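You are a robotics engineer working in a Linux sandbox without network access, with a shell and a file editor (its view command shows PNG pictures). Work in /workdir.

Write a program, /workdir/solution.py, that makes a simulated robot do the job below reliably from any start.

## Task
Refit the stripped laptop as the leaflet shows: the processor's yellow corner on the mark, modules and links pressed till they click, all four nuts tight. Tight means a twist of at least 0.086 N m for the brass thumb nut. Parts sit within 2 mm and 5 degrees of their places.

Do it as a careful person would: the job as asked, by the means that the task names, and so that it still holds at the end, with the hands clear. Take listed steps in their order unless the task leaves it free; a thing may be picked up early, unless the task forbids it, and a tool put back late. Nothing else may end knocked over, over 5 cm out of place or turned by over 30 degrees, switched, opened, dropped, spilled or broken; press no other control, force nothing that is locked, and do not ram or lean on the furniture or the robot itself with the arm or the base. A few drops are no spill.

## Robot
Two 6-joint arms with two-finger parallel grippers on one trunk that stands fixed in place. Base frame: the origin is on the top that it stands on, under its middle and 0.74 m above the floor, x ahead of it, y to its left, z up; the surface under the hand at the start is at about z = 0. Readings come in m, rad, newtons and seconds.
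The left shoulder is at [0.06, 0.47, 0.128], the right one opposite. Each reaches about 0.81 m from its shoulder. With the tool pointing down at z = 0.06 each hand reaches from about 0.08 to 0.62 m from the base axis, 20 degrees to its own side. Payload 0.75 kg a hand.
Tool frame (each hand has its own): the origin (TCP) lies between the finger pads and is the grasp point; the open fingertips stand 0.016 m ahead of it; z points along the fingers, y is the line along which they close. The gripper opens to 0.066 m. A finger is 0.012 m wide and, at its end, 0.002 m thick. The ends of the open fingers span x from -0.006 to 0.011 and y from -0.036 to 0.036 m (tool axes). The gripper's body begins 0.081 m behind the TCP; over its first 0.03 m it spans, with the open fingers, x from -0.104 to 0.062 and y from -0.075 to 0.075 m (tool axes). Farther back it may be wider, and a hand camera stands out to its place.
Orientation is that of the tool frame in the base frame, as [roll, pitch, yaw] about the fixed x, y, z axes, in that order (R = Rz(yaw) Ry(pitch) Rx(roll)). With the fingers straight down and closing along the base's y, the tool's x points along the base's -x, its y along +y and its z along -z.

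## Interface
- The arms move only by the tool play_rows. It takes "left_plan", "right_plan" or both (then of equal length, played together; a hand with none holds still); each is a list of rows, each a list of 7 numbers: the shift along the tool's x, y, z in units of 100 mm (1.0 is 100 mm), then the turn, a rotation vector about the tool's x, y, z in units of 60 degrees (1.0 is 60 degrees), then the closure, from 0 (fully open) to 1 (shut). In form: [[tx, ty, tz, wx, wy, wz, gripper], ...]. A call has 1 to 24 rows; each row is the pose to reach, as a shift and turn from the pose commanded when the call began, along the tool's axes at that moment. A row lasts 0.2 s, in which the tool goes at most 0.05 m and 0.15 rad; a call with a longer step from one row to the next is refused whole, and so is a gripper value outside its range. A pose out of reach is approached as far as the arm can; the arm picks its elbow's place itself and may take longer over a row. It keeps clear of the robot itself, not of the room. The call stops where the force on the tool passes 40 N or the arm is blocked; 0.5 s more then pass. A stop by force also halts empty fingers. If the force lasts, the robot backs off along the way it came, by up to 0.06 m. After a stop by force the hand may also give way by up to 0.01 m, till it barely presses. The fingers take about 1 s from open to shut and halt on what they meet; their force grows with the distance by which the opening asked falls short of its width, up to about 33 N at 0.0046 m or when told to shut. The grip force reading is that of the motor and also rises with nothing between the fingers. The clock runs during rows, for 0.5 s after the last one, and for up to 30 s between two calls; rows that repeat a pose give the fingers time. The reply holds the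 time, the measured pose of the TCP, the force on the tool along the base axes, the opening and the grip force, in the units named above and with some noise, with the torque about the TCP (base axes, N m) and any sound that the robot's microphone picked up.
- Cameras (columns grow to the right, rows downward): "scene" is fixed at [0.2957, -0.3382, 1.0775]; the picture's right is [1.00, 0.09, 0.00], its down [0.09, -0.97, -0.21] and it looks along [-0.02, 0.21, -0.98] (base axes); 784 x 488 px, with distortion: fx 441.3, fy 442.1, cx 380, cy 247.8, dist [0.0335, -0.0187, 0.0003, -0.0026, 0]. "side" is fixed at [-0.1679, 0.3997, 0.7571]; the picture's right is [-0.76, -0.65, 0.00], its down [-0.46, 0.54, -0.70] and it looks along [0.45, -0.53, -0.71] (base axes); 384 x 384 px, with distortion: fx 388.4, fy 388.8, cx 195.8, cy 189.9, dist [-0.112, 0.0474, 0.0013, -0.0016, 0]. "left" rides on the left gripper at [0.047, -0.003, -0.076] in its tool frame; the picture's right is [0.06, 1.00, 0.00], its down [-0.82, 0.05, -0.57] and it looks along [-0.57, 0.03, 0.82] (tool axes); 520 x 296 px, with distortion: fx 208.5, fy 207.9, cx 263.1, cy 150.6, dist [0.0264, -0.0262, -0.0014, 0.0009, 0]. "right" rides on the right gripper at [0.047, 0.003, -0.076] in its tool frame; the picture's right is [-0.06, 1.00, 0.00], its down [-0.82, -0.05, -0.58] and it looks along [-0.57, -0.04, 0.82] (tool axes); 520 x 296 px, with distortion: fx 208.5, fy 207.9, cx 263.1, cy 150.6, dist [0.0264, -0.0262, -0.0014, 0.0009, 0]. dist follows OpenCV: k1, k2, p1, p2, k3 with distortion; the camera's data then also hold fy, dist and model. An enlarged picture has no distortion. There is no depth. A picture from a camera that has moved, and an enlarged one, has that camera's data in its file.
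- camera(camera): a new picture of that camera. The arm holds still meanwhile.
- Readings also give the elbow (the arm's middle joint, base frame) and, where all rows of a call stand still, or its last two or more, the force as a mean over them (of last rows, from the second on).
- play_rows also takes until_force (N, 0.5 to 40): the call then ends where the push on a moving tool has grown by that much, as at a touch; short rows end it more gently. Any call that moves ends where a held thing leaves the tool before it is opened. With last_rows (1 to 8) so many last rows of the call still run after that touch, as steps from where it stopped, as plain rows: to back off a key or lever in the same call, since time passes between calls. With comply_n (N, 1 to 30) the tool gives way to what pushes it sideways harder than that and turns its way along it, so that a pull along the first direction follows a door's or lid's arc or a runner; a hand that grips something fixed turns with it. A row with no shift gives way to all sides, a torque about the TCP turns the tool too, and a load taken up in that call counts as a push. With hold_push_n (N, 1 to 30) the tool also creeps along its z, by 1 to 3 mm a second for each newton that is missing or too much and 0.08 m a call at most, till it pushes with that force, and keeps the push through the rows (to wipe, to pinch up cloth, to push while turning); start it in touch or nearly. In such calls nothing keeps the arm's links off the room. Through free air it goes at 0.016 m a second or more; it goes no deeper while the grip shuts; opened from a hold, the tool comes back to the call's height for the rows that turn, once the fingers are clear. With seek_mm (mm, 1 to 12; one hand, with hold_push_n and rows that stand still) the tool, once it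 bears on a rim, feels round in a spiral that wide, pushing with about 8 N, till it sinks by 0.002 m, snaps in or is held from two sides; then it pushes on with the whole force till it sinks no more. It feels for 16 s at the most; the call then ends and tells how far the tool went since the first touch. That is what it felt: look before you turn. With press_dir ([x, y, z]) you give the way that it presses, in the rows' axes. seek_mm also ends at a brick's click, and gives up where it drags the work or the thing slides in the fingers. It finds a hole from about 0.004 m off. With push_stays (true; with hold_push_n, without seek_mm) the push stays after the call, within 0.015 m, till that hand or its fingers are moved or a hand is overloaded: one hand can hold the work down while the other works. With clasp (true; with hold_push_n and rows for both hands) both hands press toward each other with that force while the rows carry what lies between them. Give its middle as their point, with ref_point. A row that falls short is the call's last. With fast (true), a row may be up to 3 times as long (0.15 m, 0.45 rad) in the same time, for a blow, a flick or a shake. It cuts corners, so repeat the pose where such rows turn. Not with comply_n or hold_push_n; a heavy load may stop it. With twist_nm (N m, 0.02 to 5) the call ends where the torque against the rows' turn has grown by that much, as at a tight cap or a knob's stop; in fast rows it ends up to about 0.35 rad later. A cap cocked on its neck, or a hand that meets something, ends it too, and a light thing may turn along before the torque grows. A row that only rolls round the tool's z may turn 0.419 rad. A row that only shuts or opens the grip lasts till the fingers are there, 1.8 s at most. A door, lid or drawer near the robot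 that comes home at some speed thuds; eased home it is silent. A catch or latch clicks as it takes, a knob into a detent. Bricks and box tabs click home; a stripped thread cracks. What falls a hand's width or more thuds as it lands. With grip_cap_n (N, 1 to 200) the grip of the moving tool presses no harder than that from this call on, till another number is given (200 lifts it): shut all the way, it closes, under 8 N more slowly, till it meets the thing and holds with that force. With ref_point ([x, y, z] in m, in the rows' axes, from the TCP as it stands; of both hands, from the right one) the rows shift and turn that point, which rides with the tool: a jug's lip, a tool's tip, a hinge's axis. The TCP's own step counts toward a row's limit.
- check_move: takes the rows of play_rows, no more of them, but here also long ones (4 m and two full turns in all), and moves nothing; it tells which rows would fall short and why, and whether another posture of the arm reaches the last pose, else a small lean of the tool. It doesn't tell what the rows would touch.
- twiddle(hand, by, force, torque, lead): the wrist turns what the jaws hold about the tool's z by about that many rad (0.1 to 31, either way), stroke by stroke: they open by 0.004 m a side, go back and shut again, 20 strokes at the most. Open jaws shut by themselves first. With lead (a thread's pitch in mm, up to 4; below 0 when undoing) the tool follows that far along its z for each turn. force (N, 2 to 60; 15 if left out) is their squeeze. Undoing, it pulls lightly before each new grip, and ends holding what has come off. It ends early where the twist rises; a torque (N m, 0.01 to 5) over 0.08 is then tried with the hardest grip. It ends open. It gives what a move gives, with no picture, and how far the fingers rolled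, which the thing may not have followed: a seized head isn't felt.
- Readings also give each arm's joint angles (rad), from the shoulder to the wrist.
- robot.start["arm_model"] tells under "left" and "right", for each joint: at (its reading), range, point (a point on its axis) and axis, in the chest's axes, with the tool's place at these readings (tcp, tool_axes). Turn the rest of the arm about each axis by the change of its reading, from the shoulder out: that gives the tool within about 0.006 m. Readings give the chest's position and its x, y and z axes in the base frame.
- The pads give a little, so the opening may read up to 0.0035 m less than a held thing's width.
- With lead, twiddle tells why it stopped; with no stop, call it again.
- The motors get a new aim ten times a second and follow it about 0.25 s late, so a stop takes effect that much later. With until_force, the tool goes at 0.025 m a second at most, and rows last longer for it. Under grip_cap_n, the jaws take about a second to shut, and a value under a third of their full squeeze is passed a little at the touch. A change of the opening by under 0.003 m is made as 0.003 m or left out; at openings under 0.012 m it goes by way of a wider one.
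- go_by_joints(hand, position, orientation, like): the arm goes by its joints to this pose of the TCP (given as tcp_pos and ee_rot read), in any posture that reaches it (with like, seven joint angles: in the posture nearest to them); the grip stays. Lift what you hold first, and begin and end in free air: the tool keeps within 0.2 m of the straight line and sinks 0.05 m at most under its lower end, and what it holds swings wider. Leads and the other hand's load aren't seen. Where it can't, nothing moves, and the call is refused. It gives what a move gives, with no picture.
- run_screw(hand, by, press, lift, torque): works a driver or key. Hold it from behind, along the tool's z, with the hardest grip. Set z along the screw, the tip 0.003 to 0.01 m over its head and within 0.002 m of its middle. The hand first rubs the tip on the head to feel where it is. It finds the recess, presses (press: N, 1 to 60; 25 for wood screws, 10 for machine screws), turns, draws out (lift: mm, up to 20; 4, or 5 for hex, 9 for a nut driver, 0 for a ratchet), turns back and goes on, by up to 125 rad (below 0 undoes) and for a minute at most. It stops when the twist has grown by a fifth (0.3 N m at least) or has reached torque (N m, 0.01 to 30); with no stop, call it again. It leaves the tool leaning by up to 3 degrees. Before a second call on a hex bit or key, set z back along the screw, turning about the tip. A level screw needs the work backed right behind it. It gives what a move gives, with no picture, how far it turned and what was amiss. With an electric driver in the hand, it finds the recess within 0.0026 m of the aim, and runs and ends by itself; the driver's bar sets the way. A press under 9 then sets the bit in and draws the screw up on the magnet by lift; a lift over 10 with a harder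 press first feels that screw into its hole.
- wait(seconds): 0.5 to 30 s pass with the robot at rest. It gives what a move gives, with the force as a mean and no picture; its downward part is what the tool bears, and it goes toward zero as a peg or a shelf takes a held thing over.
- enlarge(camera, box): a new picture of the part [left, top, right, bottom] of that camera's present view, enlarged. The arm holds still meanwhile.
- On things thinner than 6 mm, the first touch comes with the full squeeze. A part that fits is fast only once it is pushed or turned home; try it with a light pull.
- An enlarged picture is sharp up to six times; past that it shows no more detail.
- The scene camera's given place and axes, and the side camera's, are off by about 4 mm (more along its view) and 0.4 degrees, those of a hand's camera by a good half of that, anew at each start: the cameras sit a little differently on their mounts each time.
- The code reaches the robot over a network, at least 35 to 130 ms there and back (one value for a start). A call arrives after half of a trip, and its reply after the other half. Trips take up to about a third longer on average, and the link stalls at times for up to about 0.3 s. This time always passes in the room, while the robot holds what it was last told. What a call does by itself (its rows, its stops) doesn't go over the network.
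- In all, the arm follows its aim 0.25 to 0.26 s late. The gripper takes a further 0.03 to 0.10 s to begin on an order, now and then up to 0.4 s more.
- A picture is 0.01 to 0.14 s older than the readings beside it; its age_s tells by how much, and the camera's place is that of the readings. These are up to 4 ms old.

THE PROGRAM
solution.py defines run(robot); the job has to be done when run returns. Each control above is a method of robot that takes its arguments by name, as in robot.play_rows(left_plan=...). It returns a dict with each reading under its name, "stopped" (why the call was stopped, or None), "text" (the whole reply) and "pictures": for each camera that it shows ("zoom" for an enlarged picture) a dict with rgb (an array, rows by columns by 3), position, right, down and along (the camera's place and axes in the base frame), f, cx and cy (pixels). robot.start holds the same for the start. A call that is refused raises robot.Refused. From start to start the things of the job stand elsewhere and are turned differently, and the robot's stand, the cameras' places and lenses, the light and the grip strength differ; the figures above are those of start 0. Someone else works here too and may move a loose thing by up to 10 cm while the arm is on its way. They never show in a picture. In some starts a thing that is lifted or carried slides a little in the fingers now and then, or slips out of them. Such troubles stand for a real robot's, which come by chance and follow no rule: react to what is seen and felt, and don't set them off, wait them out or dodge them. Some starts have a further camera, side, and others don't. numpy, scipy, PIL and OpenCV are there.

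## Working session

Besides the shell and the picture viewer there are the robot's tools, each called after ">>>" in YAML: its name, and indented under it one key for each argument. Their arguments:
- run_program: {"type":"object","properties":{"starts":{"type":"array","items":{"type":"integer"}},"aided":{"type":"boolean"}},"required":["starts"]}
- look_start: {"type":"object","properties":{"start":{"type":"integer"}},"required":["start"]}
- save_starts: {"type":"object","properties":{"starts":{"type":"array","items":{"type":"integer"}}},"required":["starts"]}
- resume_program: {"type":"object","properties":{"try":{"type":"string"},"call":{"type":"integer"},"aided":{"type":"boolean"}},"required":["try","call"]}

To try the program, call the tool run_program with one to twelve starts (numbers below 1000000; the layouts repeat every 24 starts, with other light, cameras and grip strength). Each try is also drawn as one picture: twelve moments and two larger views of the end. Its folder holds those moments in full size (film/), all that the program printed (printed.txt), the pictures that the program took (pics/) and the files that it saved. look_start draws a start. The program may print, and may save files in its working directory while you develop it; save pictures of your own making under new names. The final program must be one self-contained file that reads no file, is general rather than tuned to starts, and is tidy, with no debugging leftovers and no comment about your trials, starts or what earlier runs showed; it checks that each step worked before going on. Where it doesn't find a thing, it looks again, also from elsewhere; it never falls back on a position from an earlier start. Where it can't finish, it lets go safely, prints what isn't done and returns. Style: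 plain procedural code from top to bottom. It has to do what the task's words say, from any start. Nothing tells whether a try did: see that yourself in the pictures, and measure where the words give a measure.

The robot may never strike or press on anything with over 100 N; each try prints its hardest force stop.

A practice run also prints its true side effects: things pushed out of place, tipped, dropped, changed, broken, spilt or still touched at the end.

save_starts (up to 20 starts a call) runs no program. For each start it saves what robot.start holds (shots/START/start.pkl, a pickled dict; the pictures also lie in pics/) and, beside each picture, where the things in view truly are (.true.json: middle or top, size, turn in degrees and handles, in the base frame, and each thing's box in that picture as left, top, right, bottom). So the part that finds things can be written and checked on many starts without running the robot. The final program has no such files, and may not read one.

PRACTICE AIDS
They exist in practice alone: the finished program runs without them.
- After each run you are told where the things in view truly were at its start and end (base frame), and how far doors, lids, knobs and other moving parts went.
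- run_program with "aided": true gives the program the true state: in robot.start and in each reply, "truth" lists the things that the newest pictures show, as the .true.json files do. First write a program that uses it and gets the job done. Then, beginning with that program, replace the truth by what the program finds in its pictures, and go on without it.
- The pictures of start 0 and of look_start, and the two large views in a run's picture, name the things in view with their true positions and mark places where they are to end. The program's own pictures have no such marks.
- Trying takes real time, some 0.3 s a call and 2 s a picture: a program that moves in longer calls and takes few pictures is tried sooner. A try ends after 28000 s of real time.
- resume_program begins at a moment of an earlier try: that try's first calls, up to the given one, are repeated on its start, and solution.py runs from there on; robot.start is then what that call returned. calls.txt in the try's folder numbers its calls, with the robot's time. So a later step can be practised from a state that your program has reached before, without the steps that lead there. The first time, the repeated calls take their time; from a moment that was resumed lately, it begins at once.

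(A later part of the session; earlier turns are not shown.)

```bash
cd /workdir && cat src/b_models.py src/d_seeing.py
```

```text
# ------------------------------------------------------------------ what the things look like
# Lengths are in mm. u runs to the right and v away from the reader of the leaflet; a part's foot is at height 0.

GREY, DARK, BLACK, WHITE = (115, 116, 124), (58, 60, 64), (30, 30, 33), (200, 198, 195)
GREEN, RED, BLUE, YELLOW, COPPER = (38, 86, 62), (180, 52, 50), (45, 90, 160), (200, 165, 40), (145, 78, 38)
STEEL, BRASS = (140, 140, 150, 1), (180, 140, 50, 1)
FLOOR, BOARD, RIM, SOCKET, BOSS, NUT_FOOT, STUD_TIP = 17.0, 19.5, 21.9, 22.6, 26.6, 29.8, 36.6
SINK_STUDS, BATTERY_STUDS = [(33, 46), (-33, 46)], [(101, -70), (-101, -70)]


def decal(outline, height, colour, layer=1):
    return outline, height + 0.02 * layer, height + 0.02 * layer, colour


def ear(u, v, radius, hole, foot, top, colour):
    return [(disc(u, v, radius), foot, top, colour), decal(disc(u, v, hole), top, STEEL)]


def socket(outline, foot, colour):
    return [(outline, foot, SOCKET, BLACK), decal(outline, SOCKET, colour)]


def mat_prisms():
    return [(box(0, 46, 862, 333, 8), 0, 8, WHITE)]


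def laptop_prisms():
    outer, inner = box(0, 0, 329.8, 227.8, 8.5), box(0, 0, 324.1, 222.1, 5.8)
    board = [(84, 110), (-84, 110), (-84, 30), (-161, 30), (-161, -38), (-12, -38), (-12, -31), (96, -31), (96, 30),
             (84, 30)]
    prisms = [(outer, FLOOR, FLOOR, GREY), (np.r_[outer, outer[:1], inner[:1], inner[::-1]], FLOOR, RIM, DARK),
              (np.array(board), FLOOR, BOARD, GREEN), *socket(box(0, -23, 22, 12), BOARD, RED),
              *socket(box(89, 10, 12, 14), BOARD, YELLOW), *socket(box(120, -31, 30, 22), FLOOR, WHITE),
              *socket(box(0, 62, 37.5, 37.5), BOARD, WHITE)]
    for side in (-1, 1):
        prisms += [decal(disc(120 * side, 66, 27), FLOOR, DARK), decal(box(138 * side, -76, 34, 58, 3), FLOOR, DARK),
                   *socket(box(40 * side, 11, 68, 30), BOARD, WHITE), *socket(box(-119, 19 * side - 4, 78, 22), BOARD, WHITE)]
        prisms += [(box(u * side, 44, 7.8, 7.8, 1), BOARD, 22.4, (85, 85, 88)) for u in (54, 66)]
    for u, v in SINK_STUDS + BATTERY_STUDS:
        prisms += [(disc(u, v, 4), BOARD if v > 0 else FLOOR, BOSS, STEEL), (disc(u, v, 1.8), BOSS, 35.0, STEEL)]
    return prisms


def laptop_shape(prisms):
    """The laptop's model, without the inner edge of its rim: that is lost in a shadow whose border looks like it."""
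    model = shape(prisms, 1.5, (150, 155, 160))
    u, v, height = np.abs(model["points"].T) / MM
    keep = ~np.isclose(height, RIM) | (u > 162.5) | (v > 111.5)
    return dict(model, **{key: model[key][keep] for key in ("points", "ways", "faces", "drops")})


def speaker_prisms(side, mark):
    return [(box(0, 0, 33.7, 57.5, 2.6), 0, 12, DARK), decal(box(0, 26.5, 26, 2.8), 12, mark),
            decal(disc(0, -11.2, 14.6), 12, (85, 87, 82)), decal(disc(0, -11.2, 11.5), 12, (35, 35, 38, 1), 2),
            decal(disc(0, 16, 12.5, 8.8), 12, (35, 35, 38, 1)),
            *ear(8 * side, 33, 4.6, 2, 0, 3.1, mark), *ear(-21 * side, -24, 4.6, 2, 0, 3.1, mark)]


def fan_prisms():
    return [(np.r_[[(28, 31), (-28, 31)], disc(0, 0, 28, start=180)], 0, 12, STEEL), decal(disc(0, 0, 20), 12, BLACK),
            *ear(27, -22, 5, 2, 0, 3.1, (42, 42, 45)), *ear(-27, -22, 5, 2, 0, 3.1, (42, 42, 45))]


def port_prisms():
    return [(box(0, 0, 58, 34, 1.5), 0, 2.6, (85, 48, 135)), (box(-24, 0, 9, 14), 2.6, 5.4, YELLOW),
            (box(19, 9, 19.8, 14.3), 2.6, 9.8, STEEL), (box(19, -9, 19.8, 14.3), 2.6, 9.8, STEEL),
            *ear(13, 21, 4.8, 2, 0, 2.62, BRASS), *ear(-19, -21, 4.8, 2, 0, 2.62, BRASS)]


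def processor_prisms():
    corner = np.array([(0, 0), (7.4, 0), (0, 7.4)])
    return [(box(0, 0, 37.6, 37.6), 0, 1.3, GREEN), (box(0, 0, 29.9, 29.9, 2.5), 1.3, 4.3, STEEL),
            decal(corner - 18.4, 1.3, YELLOW), decal(corner - 14.05, 4.3, YELLOW)]


def sink_prisms():
    u = np.r_[22, np.linspace(32, 98, 13), 146]
    t = np.clip((u - 32) / 66, 0, 1)
    middle, slope = np.c_[u, 4 + 38 * t * t * (3 - 2 * t)], 38 * 6 * t * (1 - t) / 66
    aside = 4.5 * np.c_[-slope, np.ones(len(u))] / np.hypot(slope, 1)[:, None]
    pipe = np.r_[middle - aside, (middle + aside)[::-1]]
    prisms = [(box(0, 0, 44, 44, 2.8), 9.9, 12.3, COPPER), (box(0, 4, 43.6, 19.5, 2), 12.3, 18.6, (40, 41, 44)),
              (pipe, 12.3, 15.8, COPPER), ((pipe * [-1, 1])[::-1], 12.3, 15.8, COPPER)]
    for side in (-1, 1):
        prisms += [(box(119.5 * side, 42.5, 47.5, 9.6), 0, 12.2, BLACK), (box(25 * side, -16, 6, 8), 9.9, 12.35, STEEL),
                   *ear(33 * side, -16, 6.5, 2.4, 9.9, 12.4, STEEL)]
    return prisms


def radio_prisms():
    return [(box(0, 0, 30, 22), 0, 1.2, GREEN), decal(box(13, 0, 3.4, 18.7), 1.2, BRASS),
            (box(-2.2, 0, 23.9, 20.9, 1.2), 1.2, 4.9, WHITE), decal(box(-2.2, -3.9, 7.9, 7.9), 4.9, (100, 100, 100))]


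def drive_prisms():
    return [(box(0, 0, 78, 22), 0, 1.2, (38, 38, 40)), decal(box(37, 0, 3.3, 18.8), 1.2, BRASS),
            (box(-3, 0, 69.3, 22), 1.2, 8, (160, 92, 35)), decal(box(-3, 0, 44.1, 7.1), 8, WHITE)]


def memory_prisms():
    return [(box(0, 0, 68, 30), 0, 1.2, BLUE), decal(box(0, 13, 63, 3.4), 1.2, (130, 120, 110, 1)),
            (box(0, -2.3, 65.5, 24.8, 0.5), 1.2, 5.1, BLUE), decal(box(0, -2, 46, 11.1), 5.1, WHITE)]


def battery_prisms():
    prisms = [(box(0, 0, 183.2, 51.4, 1.8), 0, 13, (52, 52, 55)), decal(box(0, 0, 150.5, 40.3), 13, (175, 175, 172)),
              (box(0, 32, 22, 10), 1.6, 5.5, RED)]
    for side in (-1, 1):
        prisms += [(box(94.5 * side, 0, 7, 9.8), 10.1, 12.9, (52, 52, 55)),
                   *ear(101 * side, 0, 6.5, 2.4, 10.1, 12.95, (52, 52, 55))]
    return prisms


def red_link_prisms():
    """With the O and the stems of its print POWER, which tells its ends apart."""
    return [(box(0, 0, 22, 25, 1.4), 0, 8, RED), decal(disc(0, -4.3, 1.8), 8, WHITE), decal(disc(0, -4.3, 1), 8, RED, 2),
            *[decal(box(0, v, 3.6, 0.85), 8, WHITE) for v in (-9.1, 3, 6.5)]]


def yellow_link_prisms():
    """With the O of its print PORTS."""
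    return [(box(0, 0, 28, 14, 1.4), 0, 8, YELLOW), decal(disc(-4.2, 0, 2.2), 8, BLACK), decal(disc(-4.2, 0, 1.4), 8, YELLOW, 2)]


def nut_prisms():
    return [(disc(0, 0, 7.5), 0, 9, BRASS), decal(disc(0, 0, 2.3), 9, (50, 45, 35))]


def lying_nut(view, place):
    """A nut on its side as this view shows it: its silhouette, and its nearer face with the hole."""
    near = 1 if carry(inverse(place), view["pose"][:3, 3])[0] > 0 else -1
    far, face, hole = [np.c_[np.full(48, u * near), disc(0, 7.3, radius)][::near]
                       for u, radius in ((-4.5, 7.5), (4.5, 7.5), (4.5, 2.3))]
    rims = np.r_[far, face]
    hull = cv2.convexHull(project(view, carry(place, rims * MM)).astype(np.float32), clockwise=True, returnPoints=False)
    return shape([decal(rims[hull[:, 0]], 0, BRASS), decal(face, 0, BRASS, 2), decal(hole, 0, (50, 45, 35, 1), 3)], 0.6)


def fingertips(opening):
    """The outline of the fingers as the hand camera sees it, before a brighter ground, in the tool's frame."""
    right = np.array([(15.0, 20.4, -24), (7.1, 2.5, 16), (7.5, 0, 16), (-2.7, 0, 16), (-17.3, 4.1, -24), (-10, 30, -24)])
    right = right + [0, opening / MM / 2, 0]
    return shape([(box(0, 0, 2000, 2000) @ np.eye(2, 3) + [0, 0, 100], -0.01, -0.01, GREY), (right, 0, 0, BLACK),
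                  (right[::-1] * [1, -1, 1], 0, 0, BLACK)], 0.4)


# Points in the tool's frame: what a finger hides from the hand camera, its tip, and the gripper's body.
FINGER_BULK = [MM * np.array([(-2.9, -0.2, 16.2), (7.8, -0.2, 16.2), (7.6, 2.7, 16.2), (-17.5, 3.7, -24), (15.5, 21, -24)]),
               MM * np.array([(-17.5, 3.7, -24), (10, 10, -6), (7, 48, -8), (-2, 68, -14), (-36, 110, -62), (-33, 2, -60)])]
FINGERTIP = MM * np.array([(x + spread * up, y + 0.45 * up * (y > 0), 16 - up) for up in (0, 6, 14)
                           for x, spread in ((-2.7, -0.36), (2.5, 0), (7.5, 0.2)) for y in (0, 2.2)])
GRIPPER_BODY = MM * np.array([(-104, 30, -95), (-104, -30, -95), (-104, 30, -135), (-104, -30, -135), (20, 75, -81),
                              (20, -75, -81), (-20, 75, -81), (-20, -75, -81), (64, 20, -76), (64, -20, -76),
                              (64, 0, -110), (0, 0, 16)])


def kind_of(prisms, seats, grips, entry, alike=(180,), pivot=(0, 0, 0), clicks=False):
    """seats: (u, v, height) in the laptop. entry: how far above its seat the part meets its pins or guides.
    grips: (u, v, lowest and highest height of the fingertips, whether they close along u, width).
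    alike: the turns about pivot after which it looks much the same."""
    return {"prisms": prisms, "model": shape(prisms, 0.6), "sole": shape([(prisms[0][0], 0, 0, GREY)], 50),
            "seats": seats, "grips": grips, "entry": entry * MM,
            "alike": np.radians(alike), "pivot": np.multiply(pivot, MM), "clicks": clicks}


def all_kinds():
    speaker_grips = [(0, v, 4, 8, True, 33.7) for v in (0, -8, 10)]
    kinds = {
        "blue speaker": kind_of(speaker_prisms(-1, BLUE), [(-138, -76, FLOOR)], speaker_grips + [(4, 0, 6, 8, False, 57.5)], 8.3),
        "red speaker": kind_of(speaker_prisms(1, RED), [(138, -76, FLOOR)], speaker_grips + [(-4, 0, 6, 8, False, 57.5)], 8.3),
        "fan": kind_of(fan_prisms(), [(-120, 66, FLOOR), (120, 66, FLOOR)],
                       [(0, 6, 4, 8, True, 56), (0, 1.5, 6, 8, False, 59)], 8.3, (90, 180, 270)),
        "port board": kind_of(port_prisms(), [(129, 10, FLOOR)], [(24, 0, 3.8, 6, False, 32.3)], 8.3),
        "processor": kind_of(processor_prisms(), [(0, 62, SOCKET)],
                             [(0, 0, 2.3, 2.5, along_u, 29.9) for along_u in (True, False)], 3, (90, 180, 270)),
        "heat sink": kind_of(sink_prisms(), [(0, 62, FLOOR)], [(0, 4, 13.8, 15, False, 19.5)], 10, ()),
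        "radio card": kind_of(radio_prisms(), [(120, -31, SOCKET)], [(-4, 0, 2.1, 2.4, False, 20.9)], 3,
                              pivot=(-2.2, 0, 0), clicks=True),
        "drive": kind_of(drive_prisms(), [(-119, 15, SOCKET), (-119, -23, SOCKET)],
                         [(u, 0, 2.5, 4.5, False, 22) for u in (-2, -15, 12)], 3, pivot=(-3, 0, 0), clicks=True),
        "memory module": kind_of(memory_prisms(), [(-40, 11, SOCKET), (40, 11, SOCKET)],
                                 [(u, -2.3, 2.3, 2.6, False, 24.8) for u in (0, -14, 14)], 3, pivot=(0, -2.2, 0), clicks=True),
        "battery": kind_of(battery_prisms(), [(0, -70, FLOOR)], [(0, 0, 7, 9, False, 51.4)], 10),
        "red link": kind_of(red_link_prisms(), [(0, -29, SOCKET)],
                            [(0, 0, 2.5, 4.5, True, 22), (0, 0, 2.5, 4.5, False, 25)], 3, (90, 180, 270), clicks=True),
        "yellow link": kind_of(yellow_link_prisms(), [(96, 10, SOCKET)],
                               [(u, 0, 2.5, 4.5, False, 14) for u in (0, 7)] + [(0, 0, 2.5, 4.5, True, 28)], 3, clicks=True),
        "nut": kind_of(nut_prisms(), [(u, v, STUD_TIP) for u, v in SINK_STUDS + BATTERY_STUDS],
                       [(0, 0, 3, 5.5, False, 15)], 0, ()),
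        "toppled nut": kind_of([(box(0, 0, 9, 14), 3, 12, BRASS)], [],
                               [(u, 0, 4.5, 6, False, 15) for u in (0, -2, 2)] + [(0, 0, 6, 11, True, 9)], 0, (45, 90, 135))}
    kinds["toppled nut"]["model"]["as seen"] = lying_nut
    for name, kind in kinds.items():
        kind.update(name=name.replace("toppled ", ""), round=name == "nut", toppled=name == "toppled nut")
    return kinds


# ------------------------------------------------------------------ looking

SURE, FAIR, LIKELY = 0.6, 0.52, 0.35


def enlarged(cell, camera, lens, points=None):
    """A new picture without distortion: the camera's whole view, or the part of it that holds these points."""
    size = np.array(lens["rgb"].shape[1::-1])
    spots = np.array([[0, 0], size]) if points is None else np.clip(project(lens, points), 0, size)
    half = size / 2 * np.clip((np.ptp(spots, axis=0) / size).max(), 1 / 6, 1)
    middle = np.clip((spots.min(axis=0) + spots.max(axis=0)) / 2, half, size - half)
    frame = np.r_[middle - half, middle + half].round().astype(int).tolist()
    return as_view(cell["robot"].enlarge(camera=camera, box=frame)["pictures"]["zoom"])


def camera_at(arm, q, errors):
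    return true_tool(arm, q, errors) @ mount(arm, errors)


def look(cell, arm, points=None):
    """A picture of the hand's camera, with its true pose and with what the fingers hide."""
    play(cell, arm, [arm["q"] + arm["lead"]])
    eye = camera_at(arm, arm["q"], arm["errors"])
    view = dict(enlarged(cell, arm["hand"], dict(arm["lens"], pose=eye), points), pose=eye, q=arm["q"])
    view["blind"] = [carry(inverse(mount(arm, arm["errors"])), (bulk + [0, arm["opening"] / 2, 0]) * [1, side, 1])
                     for bulk in FINGER_BULK for side in (-1, 1)]
    return view


def corners(model, place, margin=0.0):
    low, high = model["low"] - margin, model["high"] + margin
    return carry(place, [(x, y, z) for x in (low[0], high[0]) for y in (low[1], high[1]) for z in (low[2], high[2])])


def cropped(view, points):
    size = np.array(view["rgb"].shape[1::-1])
    spots = project(view, points)
    first = np.clip(spots.min(axis=0), 0, size - 24).astype(int)
    last = np.clip(spots.max(axis=0), first + 24, size).astype(int)
    return dict(view, rgb=view["rgb"][first[1]:last[1], first[0]:last[0]], centre=view["centre"] - first)


def learn(arm, view, model, place=None, covers=()):
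    """Fit a model whose place is known (the tool's, if none is given), and lay what differs to the arm's errors.

    A fit well off the expected place counts only where it is clearly better: then the laptop has been nudged."""
    def seen(errors):
        return inverse(camera_at(arm, view["q"], errors)) @ (true_tool(arm, view["q"], errors) if place is None else place)

    def attempt(guess, search, nudge=0, handicap=0.0):
        unsure = arm["doubt"] + np.diag(ARM_DRIFT ** 2 + (nudge * NUDGE) ** 2)
        doubt = slope @ unsure @ slope.T + lever @ np.diag(VIEW_DOUBT ** 2) @ lever.T
        found, share, knowledge = fit([view], model, guess, doubt, search, covers, prior)
        return found, share - handicap, 0.2 * knowledge, unsure, doubt

    expected = seen(arm["errors"])
    slope = np.transpose([gap(expected, seen(arm["errors"] + step)) for step in 1e-5 * np.eye(len(ARM_DOUBT))]) / 1e-5
    view["pose"] = camera_at(arm, view["q"], arm["errors"])
    prior = view["pose"] @ expected
    tip = inverse(prior) @ true_tool(arm, view["q"]) @ TIP
    lever = np.transpose([gap(np.eye(4), tip @ pose(step[:3], step[3:]) @ inverse(tip)) for step in 1e-5 * np.eye(6)]) / 1e-5
    spread = np.sqrt(np.trace((slope @ arm["doubt"] @ slope.T)[:2, :2]))
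    best = attempt(prior, np.clip(4 * spread, 0.002, 0.016))
    for shift in sorted(((u, v, 0) for u in range(-2, 3) for v in range(-2, 3)), key=norm)[:21]:
        if best[1] < 0.5:
            best = max(best, attempt(prior @ pose(0.014 * np.array(shift)), 0.012, 3, 0.07), key=by_score)
    sideways = [(2.7 * MM, 0, 0), (-2.7 * MM, 0, 0), (0, 2.7 * MM, 0), (0, -2.7 * MM, 0)]
    best = max([best] + [attempt(best[0] @ pose(shift), 0.002, 1, 0.15) for shift in sideways], key=by_score)
    found, share, knowledge, unsure, doubt = best
    if share < 0.4:
        return False
    gain = unsure @ slope.T
    arm["errors"] = arm["errors"] + gain @ np.linalg.solve(doubt, gap(prior, found))
    unsure = unsure - gain @ knowledge @ np.linalg.solve(np.eye(6) + doubt @ knowledge, gain.T)
    arm["doubt"] = (unsure + unsure.T) / 2
    view["pose"] = camera_at(arm, view["q"], arm["errors"])
    return True


def discord(view, model, place, covers):
    """How unlike the model's colours are those that the view shows on its upper faces."""
    faces = paint(view, model, place)
    faces[hidden_pixels(view, covers)] = -1
    kernel = np.ones((3, 3), np.uint8)
    faces[cv2.erode(faces, kernel) != cv2.dilate(faces, kernel)] = -1
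    offs, weights = [], []
    for face, area in zip(*np.unique(faces[(faces >= 0) & (faces % 2 == 0)], return_counts=True)):
        off = tints(np.median(view["rgb"][faces == face], axis=0)) - tints(model["colours"][face])
        offs.append(off * [0.6, 0.6, 0.2] if model["shiny"][face] else off)
        weights.append(area ** 0.25)
    if not offs:
        return 1.0
    offs = np.array(offs)
    offs[:, 2] -= np.clip(np.average(offs[:, 2], weights=weights), -0.2, 0.2)
    return float(np.average(np.minimum(np.linalg.norm(offs, axis=1), 1), weights=weights))


def match(views, model, guess, doubt, search, covers=(), prior=None):
    """The fitted pose, and a score that is near 1 where edges and colours suit."""
    views = [cropped(view, corners(model, guess, 1.5 * search + 5 * MM)) for view in views]
    model = model["as seen"](views[-1], guess) if "as seen" in model else model
    place, share, _ = fit(views, model, guess, doubt, search, covers, prior)
    return place, share - 0.7 * discord(views[-1], model, place, covers)


def by_score(found):
    return found[1]


def levelled(place):
    return pose(place[:3, 3], [0, 0, heading(place)])


def recognise(views, kind, guess, search, covers=()):
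    """The likeliest pose near guess of a thing that may lie aslant, or turned so that it looks much the same."""
    def attempt(place, reach, tilt):
        found, score = match(views, kind["model"], place, [reach, reach, 0.006, tilt, tilt, 0.15], reach, covers)
        return found, score - 0.4 * tilt

    def turned(place, tilt):
        return [attempt(place @ pose(kind["pivot"], [0, 0, turn]) @ pose(-kind["pivot"]), 0.003, tilt) for turn in kind["alike"]]

    flat = attempt(levelled(guess), search, 0.005)
    best = max([flat] + turned(flat[0], 0.005), key=by_score)
    if kind["toppled"]:
        return max([best, attempt(best[0], 0.003, 0.005)], key=by_score)
    middle = (kind["model"]["low"] + kind["model"]["high"]) / 2
    tilts = [(0, 0)] + [(0.22, 0), (-0.22, 0), (0, 0.22), (0, -0.22)] * int(best[1] < SURE)
    aslant = max([attempt(guess, search, 0.15)]
                 + [attempt(best[0] @ pose(middle, [a, b, 0]) @ pose(-middle), search, 0.15) for a, b in tilts], key=by_score)
    return best if best[1] > aslant[1] else max([aslant] + turned(aslant[0], 0.15), key=by_score)


def sightings(view, kind, around, reach, count):
    """Where within reach of a point the view seems to show things of this kind, with a score for each."""
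    model, places = kind["model"], []
    turns = np.arange(0, 1 if kind["round"] else 360, 10) * DEG
    span = norm(model["high"] - model["low"])
    for rough, _ in likely_places(view, model, pose(around), reach, turns[::2], 2 * count + 4, 14 + 90 * span):
        nearby = cropped(view, corners(model, rough, 0.7 * span))
        places += likely_places(nearby, model, pose(rough[:3, 3]), 0.15 * span, turns, 1, 45)
    return [recognise([view], kind, place, 0.005) for place, _ in sorted(places, key=by_score)[::-1][:count]]


def overview(cell):
    """The scene camera's picture of the work place, put together from enlarged pieces."""
    lens, times = cell["scene"], 3
    size = np.array(lens["rgb"].shape[1::-1])
    whole = dict(lens, f=lens["f"] * times, centre=(lens["centre"] + 0.5) * times - 0.5,
                 rgb=np.zeros((*size[::-1] * times, 3), np.float32))
    area = np.stack(np.meshgrid(np.linspace(-0.53, 0.53, 40), np.linspace(-0.3, 0.33, 30), [0.0]), axis=-1)
    spots = np.clip(project(lens, carry(cell["laptop"], area.reshape(-1, 3))), 0, size - 1)
    step = size / times - 12
    first = spots.min(axis=0)
    for piece in np.unique((spots - first) // step, axis=0):
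        corner = np.clip(first + piece * step - 6, 0, size - size / times)
        frame = np.r_[corner, corner + size / times].astype(int).tolist()
        view = as_view(cell["robot"].enlarge(camera="scene", box=frame)["pictures"]["zoom"])
        scale = whole["f"] / view["f"]
        cv2.warpAffine(view["rgb"], np.c_[scale * np.eye(2), whole["centre"] - scale * view["centre"]],
                       tuple(size * times), whole["rgb"], cv2.INTER_LINEAR, cv2.BORDER_TRANSPARENT)
    return whole
```

```bash
cd /workdir && cat src/a_vision.py; cat dev/dbg.py; cat dev/t79.py
```

```text
from contextlib import suppress

import cv2
import numpy as np
from scipy import fft
from scipy.spatial.transform import Rotation

MM = 0.001
DEG = np.pi / 180


# ------------------------------------------------------------------ poses

def pose(place=(0, 0, 0), turn=(0, 0, 0)):
    """A 4 x 4 pose from a place and a rotation vector or matrix."""
    out = np.eye(4)
    turn = np.asarray(turn, float)
    out[:3, :3] = turn if turn.ndim == 2 else cv2.Rodrigues(turn)[0]
    out[:3, 3] = place
    return out


def inverse(a):
    return pose(-a[:3, :3].T @ a[:3, 3], a[:3, :3].T)


def carry(a, points):
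    return np.asarray(points, float) @ a[:3, :3].T + a[:3, 3]


def turn_of(a):
    return Rotation.from_matrix(a[:3, :3]).as_rotvec()


def gap(a, b):
    """Shift and turn that lead from pose a to pose b, in a's axes."""
    between = inverse(a) @ b
    return np.r_[between[:3, 3], turn_of(between)]


def heading(a):
    return np.arctan2(a[1, 0] - a[0, 1], a[0, 0] + a[1, 1])


def tilt_of(a):
    return np.arccos(np.clip(a[2, 2], -1, 1))


def norm(v):
    return float(np.linalg.norm(v))


# ------------------------------------------------------------------ shapes

def box(u, v, wide, deep, corner=0.0):
    """Outline of a rectangle, with round corners if asked."""
    arc = np.linspace(0, np.pi / 2, 4) if corner else np.zeros(1)
    points = []
    for k, (a, b) in enumerate([(1, 1), (-1, 1), (-1, -1), (1, -1)]):
        middle = np.array([u + a * (wide / 2 - corner), v + b * (deep / 2 - corner)])
        points += [middle + corner * np.array([np.cos(t), np.sin(t)]) for t in arc + k * np.pi / 2]
    return np.array(points)


def disc(u, v, radius, deep=None, start=0, end=360):
    """Outline of a circle or ellipse, or a stretch of it."""
    t = np.radians(np.arange(start, min(end + 1, start + 360), 7.5))
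    return np.c_[u + radius * np.cos(t), v + (deep or radius) * np.sin(t)]


def shape(prisms, spacing=1.0, ground=(135, 140, 150, 1)):
    """A model from (outline, foot, top, colour) prisms in mm, with points spaced along its edges.

    A colour with a fourth number is that of a shiny face or an unknown ground, which may look like anything."""
    walls, samples, colours = [], [], []
    for k, (outline, foot, top, colour) in enumerate(sorted(prisms, key=lambda p: p[2])):
        ring = np.pad(np.r_[outline, outline[:1]], [(0, 0), (0, 3 - len(outline[0]))]).astype(float)
        run = np.r_[0, np.cumsum(np.linalg.norm(np.diff(ring, axis=0), axis=1))]
        count = max(6, round(run[-1] / spacing))
        along = (np.arange(count) + 0.5) * run[-1] / count
        side = np.searchsorted(run, along) - 1
        way = (ring[side + 1] - ring[side]) / (run[side + 1] - run[side])[:, None]
        spot = ring[side] + way * (along - run[side])[:, None]
        for level, face in [(top, 2 * k)] + [(foot, 2 * k + 1)] * int(top > foot):
            samples.append(np.c_[(spot + [0, 0, level]) * MM, way, np.full((count, 2), [face, (top - foot) * MM])])
        cuts = np.unique(np.r_[run[:-1], np.arange(0, run[-1] - 1, 20.0)])
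        fine = np.array([np.interp(cuts, run, axis) for axis in ring.T]).T
        onward = np.roll(fine, -1, axis=0)
        walls.append(np.stack([fine + [0, 0, top], onward + [0, 0, top], onward + [0, 0, foot], fine + [0, 0, foot]], 1))
        colours += [colour, [0.55 * c for c in colour]]
    colours.append(ground)
    samples, ends, walls = np.vstack(samples), np.cumsum([len(wall) for wall in walls]), np.vstack(walls) * MM
    return {"walls": walls, "runs": list(zip(np.r_[0, ends[:-1]], ends)), "low": walls.min(axis=(0, 1)),
            "high": walls.max(axis=(0, 1)), "points": samples[:, :3], "ways": samples[:, 3:6],
            "faces": samples[:, 6].astype(int), "drops": samples[:, 7:], "colours": np.array([c[:3] for c in colours], float),
            "shiny": np.array([len(c) > 3 for c in colours])}


# ------------------------------------------------------------------ pictures

def as_view(picture):
    """A picture without distortion, with its camera's pose."""
    axes = np.array([picture["right"], picture["down"], picture["along"]], float).T
    return {"rgb": np.asarray(picture["rgb"], np.float32), "f": float(picture["f"]),
            "centre": np.array([picture["cx"], picture["cy"]], float) - 0.5,
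            "pose": pose(picture["position"], Rotation.from_matrix(axes).as_matrix())}


def shrunk(view, times):
    if times <= 1:
        return view
    rgb = view["rgb"][:view["rgb"].shape[0] // times * times, :view["rgb"].shape[1] // times * times]
    rgb = cv2.resize(rgb, None, fx=1 / times, fy=1 / times, interpolation=cv2.INTER_AREA)
    return dict(view, rgb=rgb, f=view["f"] / times, centre=(view["centre"] + 0.5) / times - 0.5)


def pixels(view, seen):
    """Pixels of points given in the camera's frame."""
    return seen[..., :2] / np.maximum(seen[..., 2:], 0.004) * view["f"] + view["centre"]


def project(view, points):
    return pixels(view, carry(inverse(view["pose"]), points))


def sample(image, where, outside=0):
    where = np.asarray(where, np.float32)
    return cv2.remap(image, where[..., 0], where[..., 1], cv2.INTER_LINEAR, borderValue=outside)


def fill(canvas, outlines, value):
    cv2.fillPoly(canvas, (outlines * 16 + 0.5).astype(np.int32), value, shift=4)


def paint(view, model, place, canvas=None, value=None):
    """Which face of the model each pixel shows (-1: none); with value, its silhouette in that value."""
    if canvas is None:
        canvas = np.full(view["rgb"].shape[:2], -1, np.int16)
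    seen = carry(inverse(view["pose"]) @ place, model["walls"])
    walls = np.clip(pixels(view, seen), -8000, 8000)
    along, drop = walls[:, 1] - walls[:, 0], walls[:, 3] - walls[:, 0]
    facing = along[:, 0] * drop[:, 1] > along[:, 1] * drop[:, 0]
    shown = (seen[:, 0, 2] > 0.004) & (walls.max(axis=1) > -200).all(axis=1)
    for k, (first, last) in enumerate(model["runs"]):
        if shown[first:last].any():
            if facing[first:last].any():
                fill(canvas, walls[first:last][facing[first:last]], 2 * k + 1 if value is None else value)
            fill(canvas, walls[None, first:last, 0], 2 * k if value is None else value)
    return canvas


def hidden_pixels(view, covers):
    """Where the fingers, or the given (model, pose) pairs, are in the way."""
    hidden = np.zeros(view["rgb"].shape[:2], np.int16)
    for other, other_place in covers:
        paint(view, other, other_place, hidden, 1)
    for points in view.get("blind", ()):
        fill(hidden, cv2.convexHull(pixels(view, points).astype(np.float32))[None, :, 0], 1)
    return cv2.dilate(hidden, np.ones((7, 7), np.uint8)) > 0


def visible_edges(view, model, place, covers):
    """The model's edge points that the view should show, with the faces on both sides of each."""
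    faces = paint(view, model, place)
    faces[hidden_pixels(view, covers)] = -2
    seen_from = inverse(view["pose"]) @ place
    seen = carry(seen_from, model["points"])
    spot = pixels(view, seen)
    way = pixels(view, seen + 1e-4 * model["ways"] @ seen_from[:3, :3].T) - spot
    out = np.c_[-way[:, 1], way[:, 0]] / (np.linalg.norm(way, axis=1, keepdims=True) + 1e-12)
    keep = np.flatnonzero((seen[:, 2] > 0.02) & (spot > 4).all(axis=1)
                          & (spot < np.array(faces.shape[::-1]) - 5).all(axis=1))

    def face_at(offset):
        at = np.round(spot[keep] + offset * out[keep]).astype(int)
        return faces[at[:, 1], at[:, 0]]

    own = model["faces"][keep]
    top = own - own % 2
    wall = np.einsum("mi,mi->m", pixels(view, seen - model["drops"] * seen_from[:3, 2]) - spot, out)[keep]
    inner, outer, beyond = face_at(-1.7), face_at(1.7), face_at(3.0)
    good = np.where(own == top, (wall < 0.3) | (wall > 3), wall >= 0.3) & ((inner == own) | (inner == top))
    good &= (outer != own) & (outer != top) & (outer != -2) & (beyond != -2)
    return keep[good], spot[keep[good]], out[keep[good]], inner[good], outer[good]


def edge_matches(view, model, place, covers, reach):
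    """For each visible edge point: where across the edge the picture has steps, and how well each suits."""
    index, spot, out, inner, outer = visible_edges(view, model, place, covers)
    colours = np.log(model["colours"] + 12)
    step = colours[inner] - colours[outer]
    size = np.linalg.norm(step, axis=1)
    known = ~model["shiny"][inner] & ~model["shiny"][outer]
    use = np.flatnonzero(~known | (size > 0.3))
    use = use[np.linspace(0, len(use) - 1, min(len(use), 900)).astype(int)]
    if len(use) < 6:
        return None
    index, spot, out, inner, outer, step, size, known = [a[use] for a in (index, spot, out, inner, outer, step, size, known)]
    offsets = np.arange(-reach - 2, reach + 2.1, 0.5)
    line = spot[:, None] + offsets[None, :, None] * out[:, None]
    aside = np.c_[-out[:, 1], out[:, 0]][:, None]
    profile = sum(sample(view["rgb"], line + k * aside) for k in (-1, 0, 1)) / 3
    inside = ((line >= 0) & (line <= np.array(view["rgb"].shape[1::-1]) - 1)).all(axis=2)
    slope = np.linalg.norm(profile[:, 1:-3] + profile[:, :-4] - profile[:, 3:-1] - profile[:, 4:], axis=2)
    before, here, after = slope[:, 1:-3], slope[:, 2:-2], slope[:, 3:-1]
    peak = (here > before) & (here >= after) & inside[:, :-8] & inside[:, 8:]
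    shift = offsets[4:-4] + 0.25 * (after - before) / np.maximum(2 * here - before - after, 1e-6) * peak
    found = np.log(profile[:, :-8] + 12) - np.log(profile[:, 8:] + 12)
    strength = np.linalg.norm(found, axis=2)
    agree = np.einsum("mlc,mc->ml", found, step / (size[:, None] + 1e-9)) / (strength + 1e-9)
    wanted = np.where(known, np.clip(0.45 * size, 0.15, 1.0), 0.35)[:, None]
    suits = np.clip(strength / wanted - 0.25, 0, 1) * np.where(known[:, None], np.clip(agree, 0, 1) ** 3, 0.8) * peak
    weight = np.where(inner % 2 == 1, 0.3, np.where(outer == inner + 1, 0.5, 1.0))
    return {"view": view, "index": index, "points": model["points"][index], "spot": spot, "out": out,
            "shift": shift, "suits": suits, "weight": weight}


def edge_terms(match, place, spread):
    """Residuals in pixels, their weights and their derivatives by a shift and turn in the model's axes."""
    view = match["view"]
    seen_from = inverse(view["pose"]) @ place
    seen = carry(seen_from, match["points"])
    moved = np.einsum("mi,mi->m", pixels(view, seen) - match["spot"], match["out"])
    off = match["shift"] - moved[:, None]
    score = match["suits"] / (1 + (off / spread) ** 2) ** 2
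    best = (np.arange(len(off)), score.argmax(axis=1))
    pull = np.c_[match["out"], -np.einsum("mi,mi->m", match["out"], seen[:, :2]) / seen[:, 2]] * view["f"] / seen[:, 2:]
    pull = pull @ seen_from[:3, :3]
    return off[best], score[best] * match["weight"], np.c_[pull, np.cross(match["points"], pull)]


def fit(views, model, guess, doubt, search, covers=(), prior=None):
    """Fit the model's edges to the views.

    doubt: how far the pose may be from prior (else from guess), as shifts and turns in the model's axes,
    or as their covariance.
    search: how far (m) an edge may lie from where the guess puts it.
    Returns the pose, the share of the edges that were found, and the pose's information matrix."""
    place, prior = guess, guess if prior is None else prior
    stiffness = np.linalg.inv(doubt if np.ndim(doubt) == 2 else np.diag(np.square(doubt)))
    share, knowledge = 0.0, np.zeros((6, 6))
    for reach_m in [search / 2.2 ** k for k in range(4) if search / 2.2 ** k > 0.5 * MM] + [0.0, 0.0]:
        matches = []
        for view in views:
            distance = max(0.08, min(view["pose"][2, 3] / 0.8, norm(view["pose"][:3, 3] - place[:3, 3])))
            reach = max(2.5, reach_m * view["f"] / distance)
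            times = int(np.ceil(reach / 9))
            match = edge_matches(shrunk(view, times), model, place, covers, np.ceil(reach / times))
            if match:
                matches.append((match, reach / times))
        if not matches:
            return guess, 0.0, np.zeros((6, 6))
        for narrowing in (1.0, 0.7, 0.5, 0.35, 0.25, 0.25):
            knowledge, drive, hits, total = np.zeros((6, 6)), np.zeros(6), 0.0, 0.0
            for match, reach in matches:
                spread = max(0.8, reach * narrowing)
                off, weight, slope = edge_terms(match, place, spread)
                hits += (np.minimum(2 * weight, match["weight"])).sum()
                total += match["weight"].sum()
                weight = weight / spread ** 2 * min(1.0, 300 / len(off))
                knowledge += slope.T @ (slope * weight[:, None])
                drive += slope.T @ (off * weight)
            change = np.linalg.solve(knowledge + stiffness, drive + stiffness @ gap(place, prior))
            place = place @ pose(change[:3], change[3:])
            share = hits / (total + 10)
    return place, share, knowledge


def plan_view(view, middle, reach, grain):
    """The view as seen on the level plane through middle, up to reach (x, y) from it, at grain metres a pixel."""
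    half = np.ceil(np.asarray(reach) / grain).astype(int)
    eye = view["pose"][:3, 3]
    plan = {"pose": pose(eye, np.diag([1.0, -1.0, -1.0])), "f": (eye[2] - middle[2]) / grain,
            "centre": half + (eye[:2] - middle[:2]) * [1, -1] / grain}
    columns, rows = np.meshgrid(np.arange(-half[0], half[0] + 1), np.arange(-half[1], half[1] + 1))
    plan["ground"] = middle + np.stack([columns, -rows, 0 * rows], axis=-1) * grain
    source = shrunk(view, int(grain * view["f"] / norm(eye - middle)))
    where = project(source, plan["ground"])
    plan["rgb"] = sample(source["rgb"], where)
    plan["shown"] = ((where > 0) & (where < np.array(source["rgb"].shape[1::-1]) - 1)).all(axis=2)
    return plan


def tints(rgb):
    """Two hue channels and a weak brightness channel."""
    red, green, blue = np.moveaxis(np.log(np.asarray(rgb, np.float32) + 15), -1, 0)
    return np.stack([red - green, blue - green, (red + green + blue) * 0.17], axis=-1)


def ridges(rgb):
    """The direction of edges as a doubled angle, with a strength that saturates."""
    logs = np.log(rgb + 15)
    across, down = cv2.Sobel(logs, -1, 1, 0, scale=1 / 4), cv2.Sobel(logs, -1, 0, 1, scale=1 / 4)
    doubled = np.stack([(across ** 2 - down ** 2).sum(axis=2), 2 * (across * down).sum(axis=2)], axis=-1)
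    return doubled / (np.linalg.norm(doubled, axis=2, keepdims=True) + 0.12)


def likely_places(view, model, rest, reach, turns, count, fineness):
    """Poses near rest, turned about the vertical, at which the view looks like the model; the likeliest first."""
    size = model["high"] - model["low"]
    grain = max(norm(size[:2]) / fineness, 0.7 * MM)
    corners = carry(pose(turn=rest[:3, :3]), [model["low"], model["high"]])
    middle = rest[:3, 3] + [0, 0, corners[:, 2].max()]
    half = int(0.5 * (norm(size) + 2 * norm((model["high"] + model["low"])[:2] / 2)) / grain) + 2
    plan = plan_view(view, middle, np.asarray(reach) * np.ones(2) + half * grain, grain)
    if not plan["shown"].any():
        return []
    shown = cv2.erode(plan["shown"].astype(np.uint8), np.ones((3, 3), np.uint8))[..., None]
    tint, padded = tints(plan["rgb"]), [fft.next_fast_len(length, True) for length in shown.shape[:2]]
    spectrum = fft.rfft2(np.dstack([ridges(plan["rgb"]) * shown, tint, (tint ** 2).sum(axis=2)]), padded, (0, 1))
    offset = plan["centre"] - np.array(shown.shape[1::-1]) // 2 + half
    stamp = {"pose": plan["pose"], "f": plan["f"] * 2, "centre": offset * 2 + 0.5, "rgb": np.zeros((4 * half + 2,) * 2)}
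    palette = model["colours"].astype(np.float32)
    best, best_turn = -9.0, 0.0
    for turn in turns:
        faces = paint(stamp, model, pose(rest[:3, 3], Rotation.from_rotvec([0, 0, turn]).as_matrix() @ rest[:3, :3]))
        rgb = cv2.resize(palette[faces], None, fx=0.5, fy=0.5, interpolation=cv2.INTER_AREA)
        body = cv2.resize((faces >= 0).astype(np.float32), None, fx=0.5, fy=0.5, interpolation=cv2.INTER_AREA) ** 4
        body = (body / body.sum())[..., None]
        outline, wanted = ridges(rgb), tints(rgb)
        template = np.dstack([outline / np.linalg.norm(outline, axis=2).sum(), -2 * wanted * body, body])
        product = np.add.reduceat(spectrum * fft.rfft2(template, padded, (0, 1)).conj(), [0, 2], axis=2)
        sums = fft.irfft2(product, padded, (0, 1))[:len(shown) - 2 * half, :shown.shape[1] - 2 * half]
        score = sums[..., 0] - 0.8 * np.sqrt(np.maximum(sums[..., 1] + (wanted ** 2 * body).sum(), 0) + 0.03)
        best, best_turn = np.maximum(score, best), np.where(score > best, turn, best_turn)
    best[shown[half:-half, half:-half, 0] == 0] = -9.0
    places = []
    while len(places) < count and best.max() > -0.3:
        row, column = np.unravel_index(best.argmax(), best.shape)
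        turn = Rotation.from_rotvec([0, 0, best_turn[row, column]]).as_matrix()
        at = np.r_[plan["ground"][row + half, column + half, :2], rest[2, 3]]
        places.append((pose(at, turn @ rest[:3, :3]), float(best.max())))
        cv2.circle(best, (int(column), int(row)), max(2, int(0.7 * size[:2].min() / grain)), -9.0, -1)
    return places


# ================= development wrapper (never in the final file)
import time, pickle, os, traceback
from PIL import Image
np.set_printoptions(precision=1, suppress=True, linewidth=200)
_LOG = open("log.txt", "w"); _S = {"keys": set(), "n": 0, "t": 0.0, "truth": None, "depth": 0, "pic": 0, "cell": None}
_NAME = {'blue marked speaker':'blue speaker','red marked speaker':'red speaker','blower fan':'fan','purple port board':'port board','copper heat sink':'heat sink','solid state drive':'drive','flat battery':'battery','brass thumb nut':'nut'}
def log(*a):
    print(f"{_S['n']:4d} {_S['t']:6.0f}", " " * _S["depth"], *a, file=_LOG, flush=True)
def _p(T):
    L = inverse(_S["cell"]["laptop"]) @ T if _S["cell"] and "laptop" in _S["cell"] else T
    return f"[{L[0,3]/MM:.1f} {L[1,3]/MM:.1f} {L[2,3]/MM:.1f} h{heading(L)/DEG:.1f} t{tilt_of(L)/DEG:.1f}]"
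def _g(g):
    return f"{g[:3]/MM}{g[3:]/DEG}"
class _Proxy:
    def __init__(s, r): s.r = r; s.start = r.start; s.Refused = r.Refused; _S["keys"] |= set(r.start)
    def __getattr__(s, name):
        def call(**k):
            _S["n"] += 1
            rep = getattr(s.r, name)(**k)
            _S["t"] = rep.get("time", _S["t"]); _S["truth"] = rep.get("truth", _S["truth"]); _S["rep"] = rep
            odd = {key: v for key, v in rep.items() if key not in _S["keys"] and "mean" not in key and "joints allow" not in key and key not in ("truth", "stops so far", "every row is in reach")}
            if name == "twiddle": log("twiddle", k, rep["text"][:1500].replace("\n", " | "))
            elif rep.get("stopped") or (odd and name != "enlarge"): log("REPLY", name, rep.get("stopped"), str(odd)[:400])
            return rep
        return call
def _overlay(view, model, T, covers=()):
    im = view["rgb"].clip(0, 255).astype("u1").copy()
    model = model["as seen"](view, T) if "as seen" in model else model
    m = edge_matches(view, model, T, covers, 3)
    if m is not None:
        off, w, _ = edge_terms(m, T, 0.8)
        for p, ww, w0 in zip(m["spot"], w, m["weight"]):
            cv2.circle(im, tuple(int(x) for x in p * 16), 10, (0, 255, 0) if ww > 0.4 * w0 else (255, 0, 255), -1, cv2.LINE_AA, 4)
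    return im
def _save(tag, view, model=None, T=None, covers=(), **extra):
    _S["pic"] += 1; f = f"d{_S['pic']:03d}_{tag}"
    if SAVE:
        Image.fromarray(_overlay(view, model, T, covers) if model else view["rgb"].clip(0, 255).astype("u1")).save(f + ".jpg", quality=90)
    if SAVE > 1:
        pickle.dump(dict(view={k: (v.clip(0, 255).astype("u1") if k == "rgb" else v) for k, v in view.items()}, T=T, **extra), open(f + ".pkl", "wb"))
    return f
def _wrap(name, after=None, before=None):
    if name not in globals(): return
    inner = globals()[name]
    def outer(*a, **k):
        pre = before(*a, **k) if before else None
        t0 = time.process_time(); _S["depth"] += 1; _S.setdefault("stack", []).append(name)
        try: r = inner(*a, **k)
        finally: _S["depth"] -= 1; _S["stack"].pop()
        if after:
            try: after(r, pre, time.process_time() - t0, *a, **k)
            except Exception: log("dbg error", traceback.format_exc()[-300:])
        return r
    globals()[name] = outer
def _kind(model):
    return next((n for n, k in _S["cell"]["kinds"].items() if k["model"] is model), "other").replace(" ", "")
def _truth(name, T):
    best = None
    for t in (_S["truth"] or {}).get("things", []) if isinstance(_S["truth"], dict) else (_S["truth"] or []):
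        if _NAME.get(t["name"], t["name"]) == name:
            d = np.array(t["centre"]) - T[:3, 3]
            if best is None or norm(d) < norm(best[0]): best = d, t
    return "" if best is None else f"truth {np.array(best[1]['centre'])/MM} z{best[1].get('foot_top_z')} yaw {best[1].get('yaw')} tilt {best[1].get('tilt')}"
def _a_match(r, pre, dt, views, model, guess, doubt, search, covers=(), prior=None):
    if not {"recognise", "sightings", "find_laptop"} & set(_S["stack"]):
        log("match", _kind(model), _p(r[0]), f"s{r[1]:.2f}", "d", _g(gap(guess, r[0])), _save(_kind(model), views[-1], model, r[0], covers, guess=guess))
def _a_rec(r, pre, dt, views, kind, guess, search, covers=()):
    if not {"sightings", "survey"} & set(_S["stack"]):
        log("recognise", _kind(kind["model"]), _p(r[0]), f"s{r[1]:.2f}", "d", _g(gap(guess, r[0])), _save("r" + _kind(kind["model"]), views[-1], kind["model"], r[0], covers, guess=guess))
def _b_learn(arm, view, *a, **k): return true_tool(arm, view["q"]) @ TIP
def _a_learn(r, pre, dt, arm, view, model, place=None, covers=()):
    T = true_tool(arm, view["q"]) if place is None else place
    share = fit([view], model, T, [1e-6] * 6, 0, covers)[1]
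    log("learn", arm["hand"], r, f"share {share:.2f}", "tip moved", _g(gap(pre, true_tool(arm, view["q"]) @ TIP)), _save("learn", view, model, T, covers, cov=[(_kind(m), t) for m, t in covers], nprisms=len(_S["cell"]["prisms"]), errors=arm["errors"], hand=arm["hand"]))
def _a_plan(r, pre, dt, cell, thing, seat):
    log("plan", thing["kind"]["name"], _p(thing["pose"]), r and f"{r['arm']['hand']} lean {r['lean']/DEG:.0f} cost {r['cost']:.1f} final {r['final']} open {r['opening']/MM:.0f} hold {r['hold'][:3,3]/MM} goal {_p(r['goal'])}", f"{dt:.0f}s")
def _tip(arm, target):
    return f"off {(true_tool(arm) @ TIP - target @ TIP)[:3, 3] / MM} rot {gap(target, true_tool(arm))[3:] / DEG} F {arm['force']}"
def _a_survey(r, pre, dt, cell, view, *a):
    log("survey", f"{dt:.0f}s", _save("survey", view, args=a, cell=pickle.dumps({k: cell[k] for k in ("laptop", "prisms", "rests")}), loose=[(_kind(t["kind"]["model"]), t["pose"]) for t in cell["loose"]], fitted=[(_kind(t["kind"]["model"]), t["pose"]) for t in cell["fitted"]]), " ".join(f"{_kind(t['kind']['model'])[:8]}{s:.2f}" for t, s in sorted(cell["sightings"], key=by_score)[::-1][:3]))
def _a_adopt(r, pre, dt, cell, least):
    for t in cell["loose"][pre:]: log("   adopt", _kind(t["kind"]["model"]), _p(t["pose"]), [round(float(s), 2) for o, s in cell["sightings"] if o is t])
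_wrap("adopt", _a_adopt, lambda cell, *a: len(cell["loose"]))
_wrap("search", lambda r, p, dt, cell, *names: log("search ->", not missing(cell, *names), f"{dt:.0f}s"))
def _b_fit(cell, name, number):
    log("=====", name, number); _S["cell"] = cell
    _dump(cell)
def _dump(cell):
    hook = cell["kinds"]["toppled nut"]["model"].pop("as seen")
    pickle.dump({k: v for k, v in cell.items() if k != "robot"}, open(f"cell{_S['n']}.pkl", "wb"))
    cell["kinds"]["toppled nut"]["model"]["as seen"] = hook
def _load(robot, path):
    cell = pickle.load(open("/workdir/runs/" + path, "rb")); cell["robot"] = robot; _S["cell"] = cell
    _S["n"] = int(path.split("cell")[1][:-4]); fresh = all_kinds()
    for name, kind in cell["kinds"].items(): kind.update(fresh[name])
    cell.setdefault("sightings", [])
    return cell
def _a_fit(r, pre, dt, cell, name, number):
    t = cell["fitted"][-1] if r else None
    log("RESULT", name, number, r, t and _p(t["pose"]), t and _truth(name, t["pose"]))
def _b_park(cell, *a, **k): _S["cell"] = cell
_wrap("park", lambda r, p, dt, cell, arm, *a, **k: log("park", arm["hand"]), _b_park)
_wrap("match", _a_match); _wrap("recognise", _a_rec); _wrap("sightings"); _wrap("learn", _a_learn, _b_learn); _wrap("plan", _a_plan)
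_wrap("find_laptop", lambda r, p, dt, cell: log("laptop", cell["laptop"][:3, 3] / MM, heading(cell["laptop"]) / DEG, f"{dt:.0f}s"))
_wrap("survey", _a_survey, lambda cell, *a: len(cell["loose"])); _wrap("fit_part", _a_fit, _b_fit)
_wrap("calibrate", lambda r, p, dt, cell, arm: log("calibrated", r, arm["errors"] * 1000))
def _b_target(cell, arm, target, *a, **k): _S["target"] = target; return _S["n"]
_wrap("steer", lambda r, p, dt, cell, arm, target, *a, **k: log("steer", r, _S["n"] - p, _tip(arm, target)), _b_target)
_wrap("lower", lambda r, p, dt, cell, arm, target, *a, **k: log("lower", _S["n"] - p, _tip(arm, target)), _b_target)
_FINE = open("fine.txt", "w"); _PLAYS = []
def _a_play(r, pre, dt, cell, arm, aims, *a, **k):
    _PLAYS.append((_S["n"], _S["t"], arm["hand"], list(_S["stack"]), pre[0], pre[1], np.array(aims), arm["q"], arm["force"], r))
    if {"steer", "lower", "push"} & set(_S["stack"]):
        print(_S["n"], _S["stack"][-1], arm["hand"][0], len(aims), _tip(arm, _S["target"]), "dcmd", (aims[-1] - pre[0] - pre[1]) * 1000, "dq", (arm["q"] - pre[0]) * 1000, "lead", arm["lead"] * 1000, file=_FINE, flush=True)
_wrap("play", _a_play, lambda cell, arm, *a, **k: (arm["q"], arm["lead"]))
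_wrap("push", lambda r, p, dt, cell, arm, force, *a, **k: log("push", force, r, _tip(arm, _S["target"]), cell["heard"]))
_wrap("travel", lambda r, p, dt, cell, arm, tool: log("travel", r, _tip(arm, tool)))
_wrap("set_opening", lambda r, p, dt, cell, arm, o, *a, **k: log("opening", f"{o/MM:.1f} -> {arm['opening']/MM:.1f} grip {_S['rep'].get(arm['hand'] + '_finger_force')}"))
for _n in ("spot", "take", "put", "tighten", "thread_on", "withstands_pull", "grip_anew", "put_back", "grip"):
    _wrap(_n, lambda r, p, dt, *a, _n=_n, **k: log(_n, "->", r))
_wrap("inspect", lambda r, p, dt, *a, **k: log("inspect ->", r / [MM, MM, DEG, DEG]))
_wrap("settle", lambda r, p, dt, cell, thing, seat, fitted, doubt: log("settle", fitted, doubt))
def _b_wring(*a): _S["tw"] = []
_wrap("wring", lambda r, p, dt, cell, arm, seat: log("wring ->", r, " ".join(f"{100*t:.0f}" for t in _S["tw"]), _st(cell, arm), cell["heard"]), _b_wring)
def _a_stroke(r, p, dt, cell, arm, seat, angle, **k):
    if "wring" in _S["stack"]:
        _S["tw"].append(arm["twist"]); print(_S["n"], "wring", r, _st(cell, arm), file=_FINE, flush=True)
    else: log("stroke", f"{angle:.2f}", r and r[:90], _st(cell, arm), cell["heard"])
def _st(cell, arm): return f"q6 {arm['q'][5]:.3f} twist {arm['twist']} tip {(inverse(cell['laptop']) @ true_tool(arm) @ TIP @ pose([2.4*MM,0,0]))[:3, 3] / MM} lead {arm['lead'] * 1000} F {arm['force']} {arm['opening']/MM:.1f}"
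_wrap("stroke", _a_stroke)
_run = run
def run(robot):
    try: _run(_Proxy(robot))
    except BaseException:
        log(traceback.format_exc()); print("CRASH")
    finally: pickle.dump(_PLAYS, open("plays.pkl", "wb"))
    log("END")
START = int(os.getcwd().split("start")[-1].split("/")[0]) if "start" in os.getcwd() else -1
SAVE = 2
exec(open("/workdir/dev/t21.py").read().split("if __name__")[0])
rng=np.random.default_rng(int(sys.argv[1])); out=[]
for st in range(24):
    cell=mkcell(st)
    for th in list(cell["loose"]):
        n=th["kind"]["name"]
        if n not in ("blue speaker","red speaker","fan","nut"): continue
        H=relief(cell,th); base=th["pose"]
        for k in range(int(sys.argv[2])):
            for _ in range(50):
                a=rng.uniform(0,2*np.pi); d=rng.uniform(0.05,0.1)
                T=pose([base[0,3]+d*np.cos(a),base[1,3]+d*np.sin(a),0],[0,0,heading(base)+rng.uniform(-.4,.4)])
                P=carry(T,th["kind"]["model"]["points"]*[1.2,1.2,0]); under=-clearance(cell,H,P)
                if np.ptp(under)<0.5*MM and under.max()<0.009 and min(np.linalg.norm(P[:,:2]-arm["shoulder"][:2],axis=1).min() for arm in cell["arms"])>0.105 and np.linalg.norm(P[:,:2],axis=1).min()>0.05 and room_behind(cell,P)>0 and P[:,0].min()>-0.03: break
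            else: continue
            T=raised(T,under.max()); W=ways_to_take(cell,th,T,H)
            out.append((st,n,T,W[0]["cost"] if W else np.inf))
pickle.dump(out,open(f"/tmp/mc{sys.argv[1]}.pkl","wb"))
for n in ("blue speaker","red speaker","fan","nut"):
    c=np.array([o[3] for o in out if o[1]==n]); print(n,len(c),"none",np.isinf(c).sum(),">4",(c>4).sum())
for o in out:
    if np.isinf(o[3]): print(o[0],o[1],(o[2][:2,3]/MM).round(),round(heading(o[2])/DEG))
```

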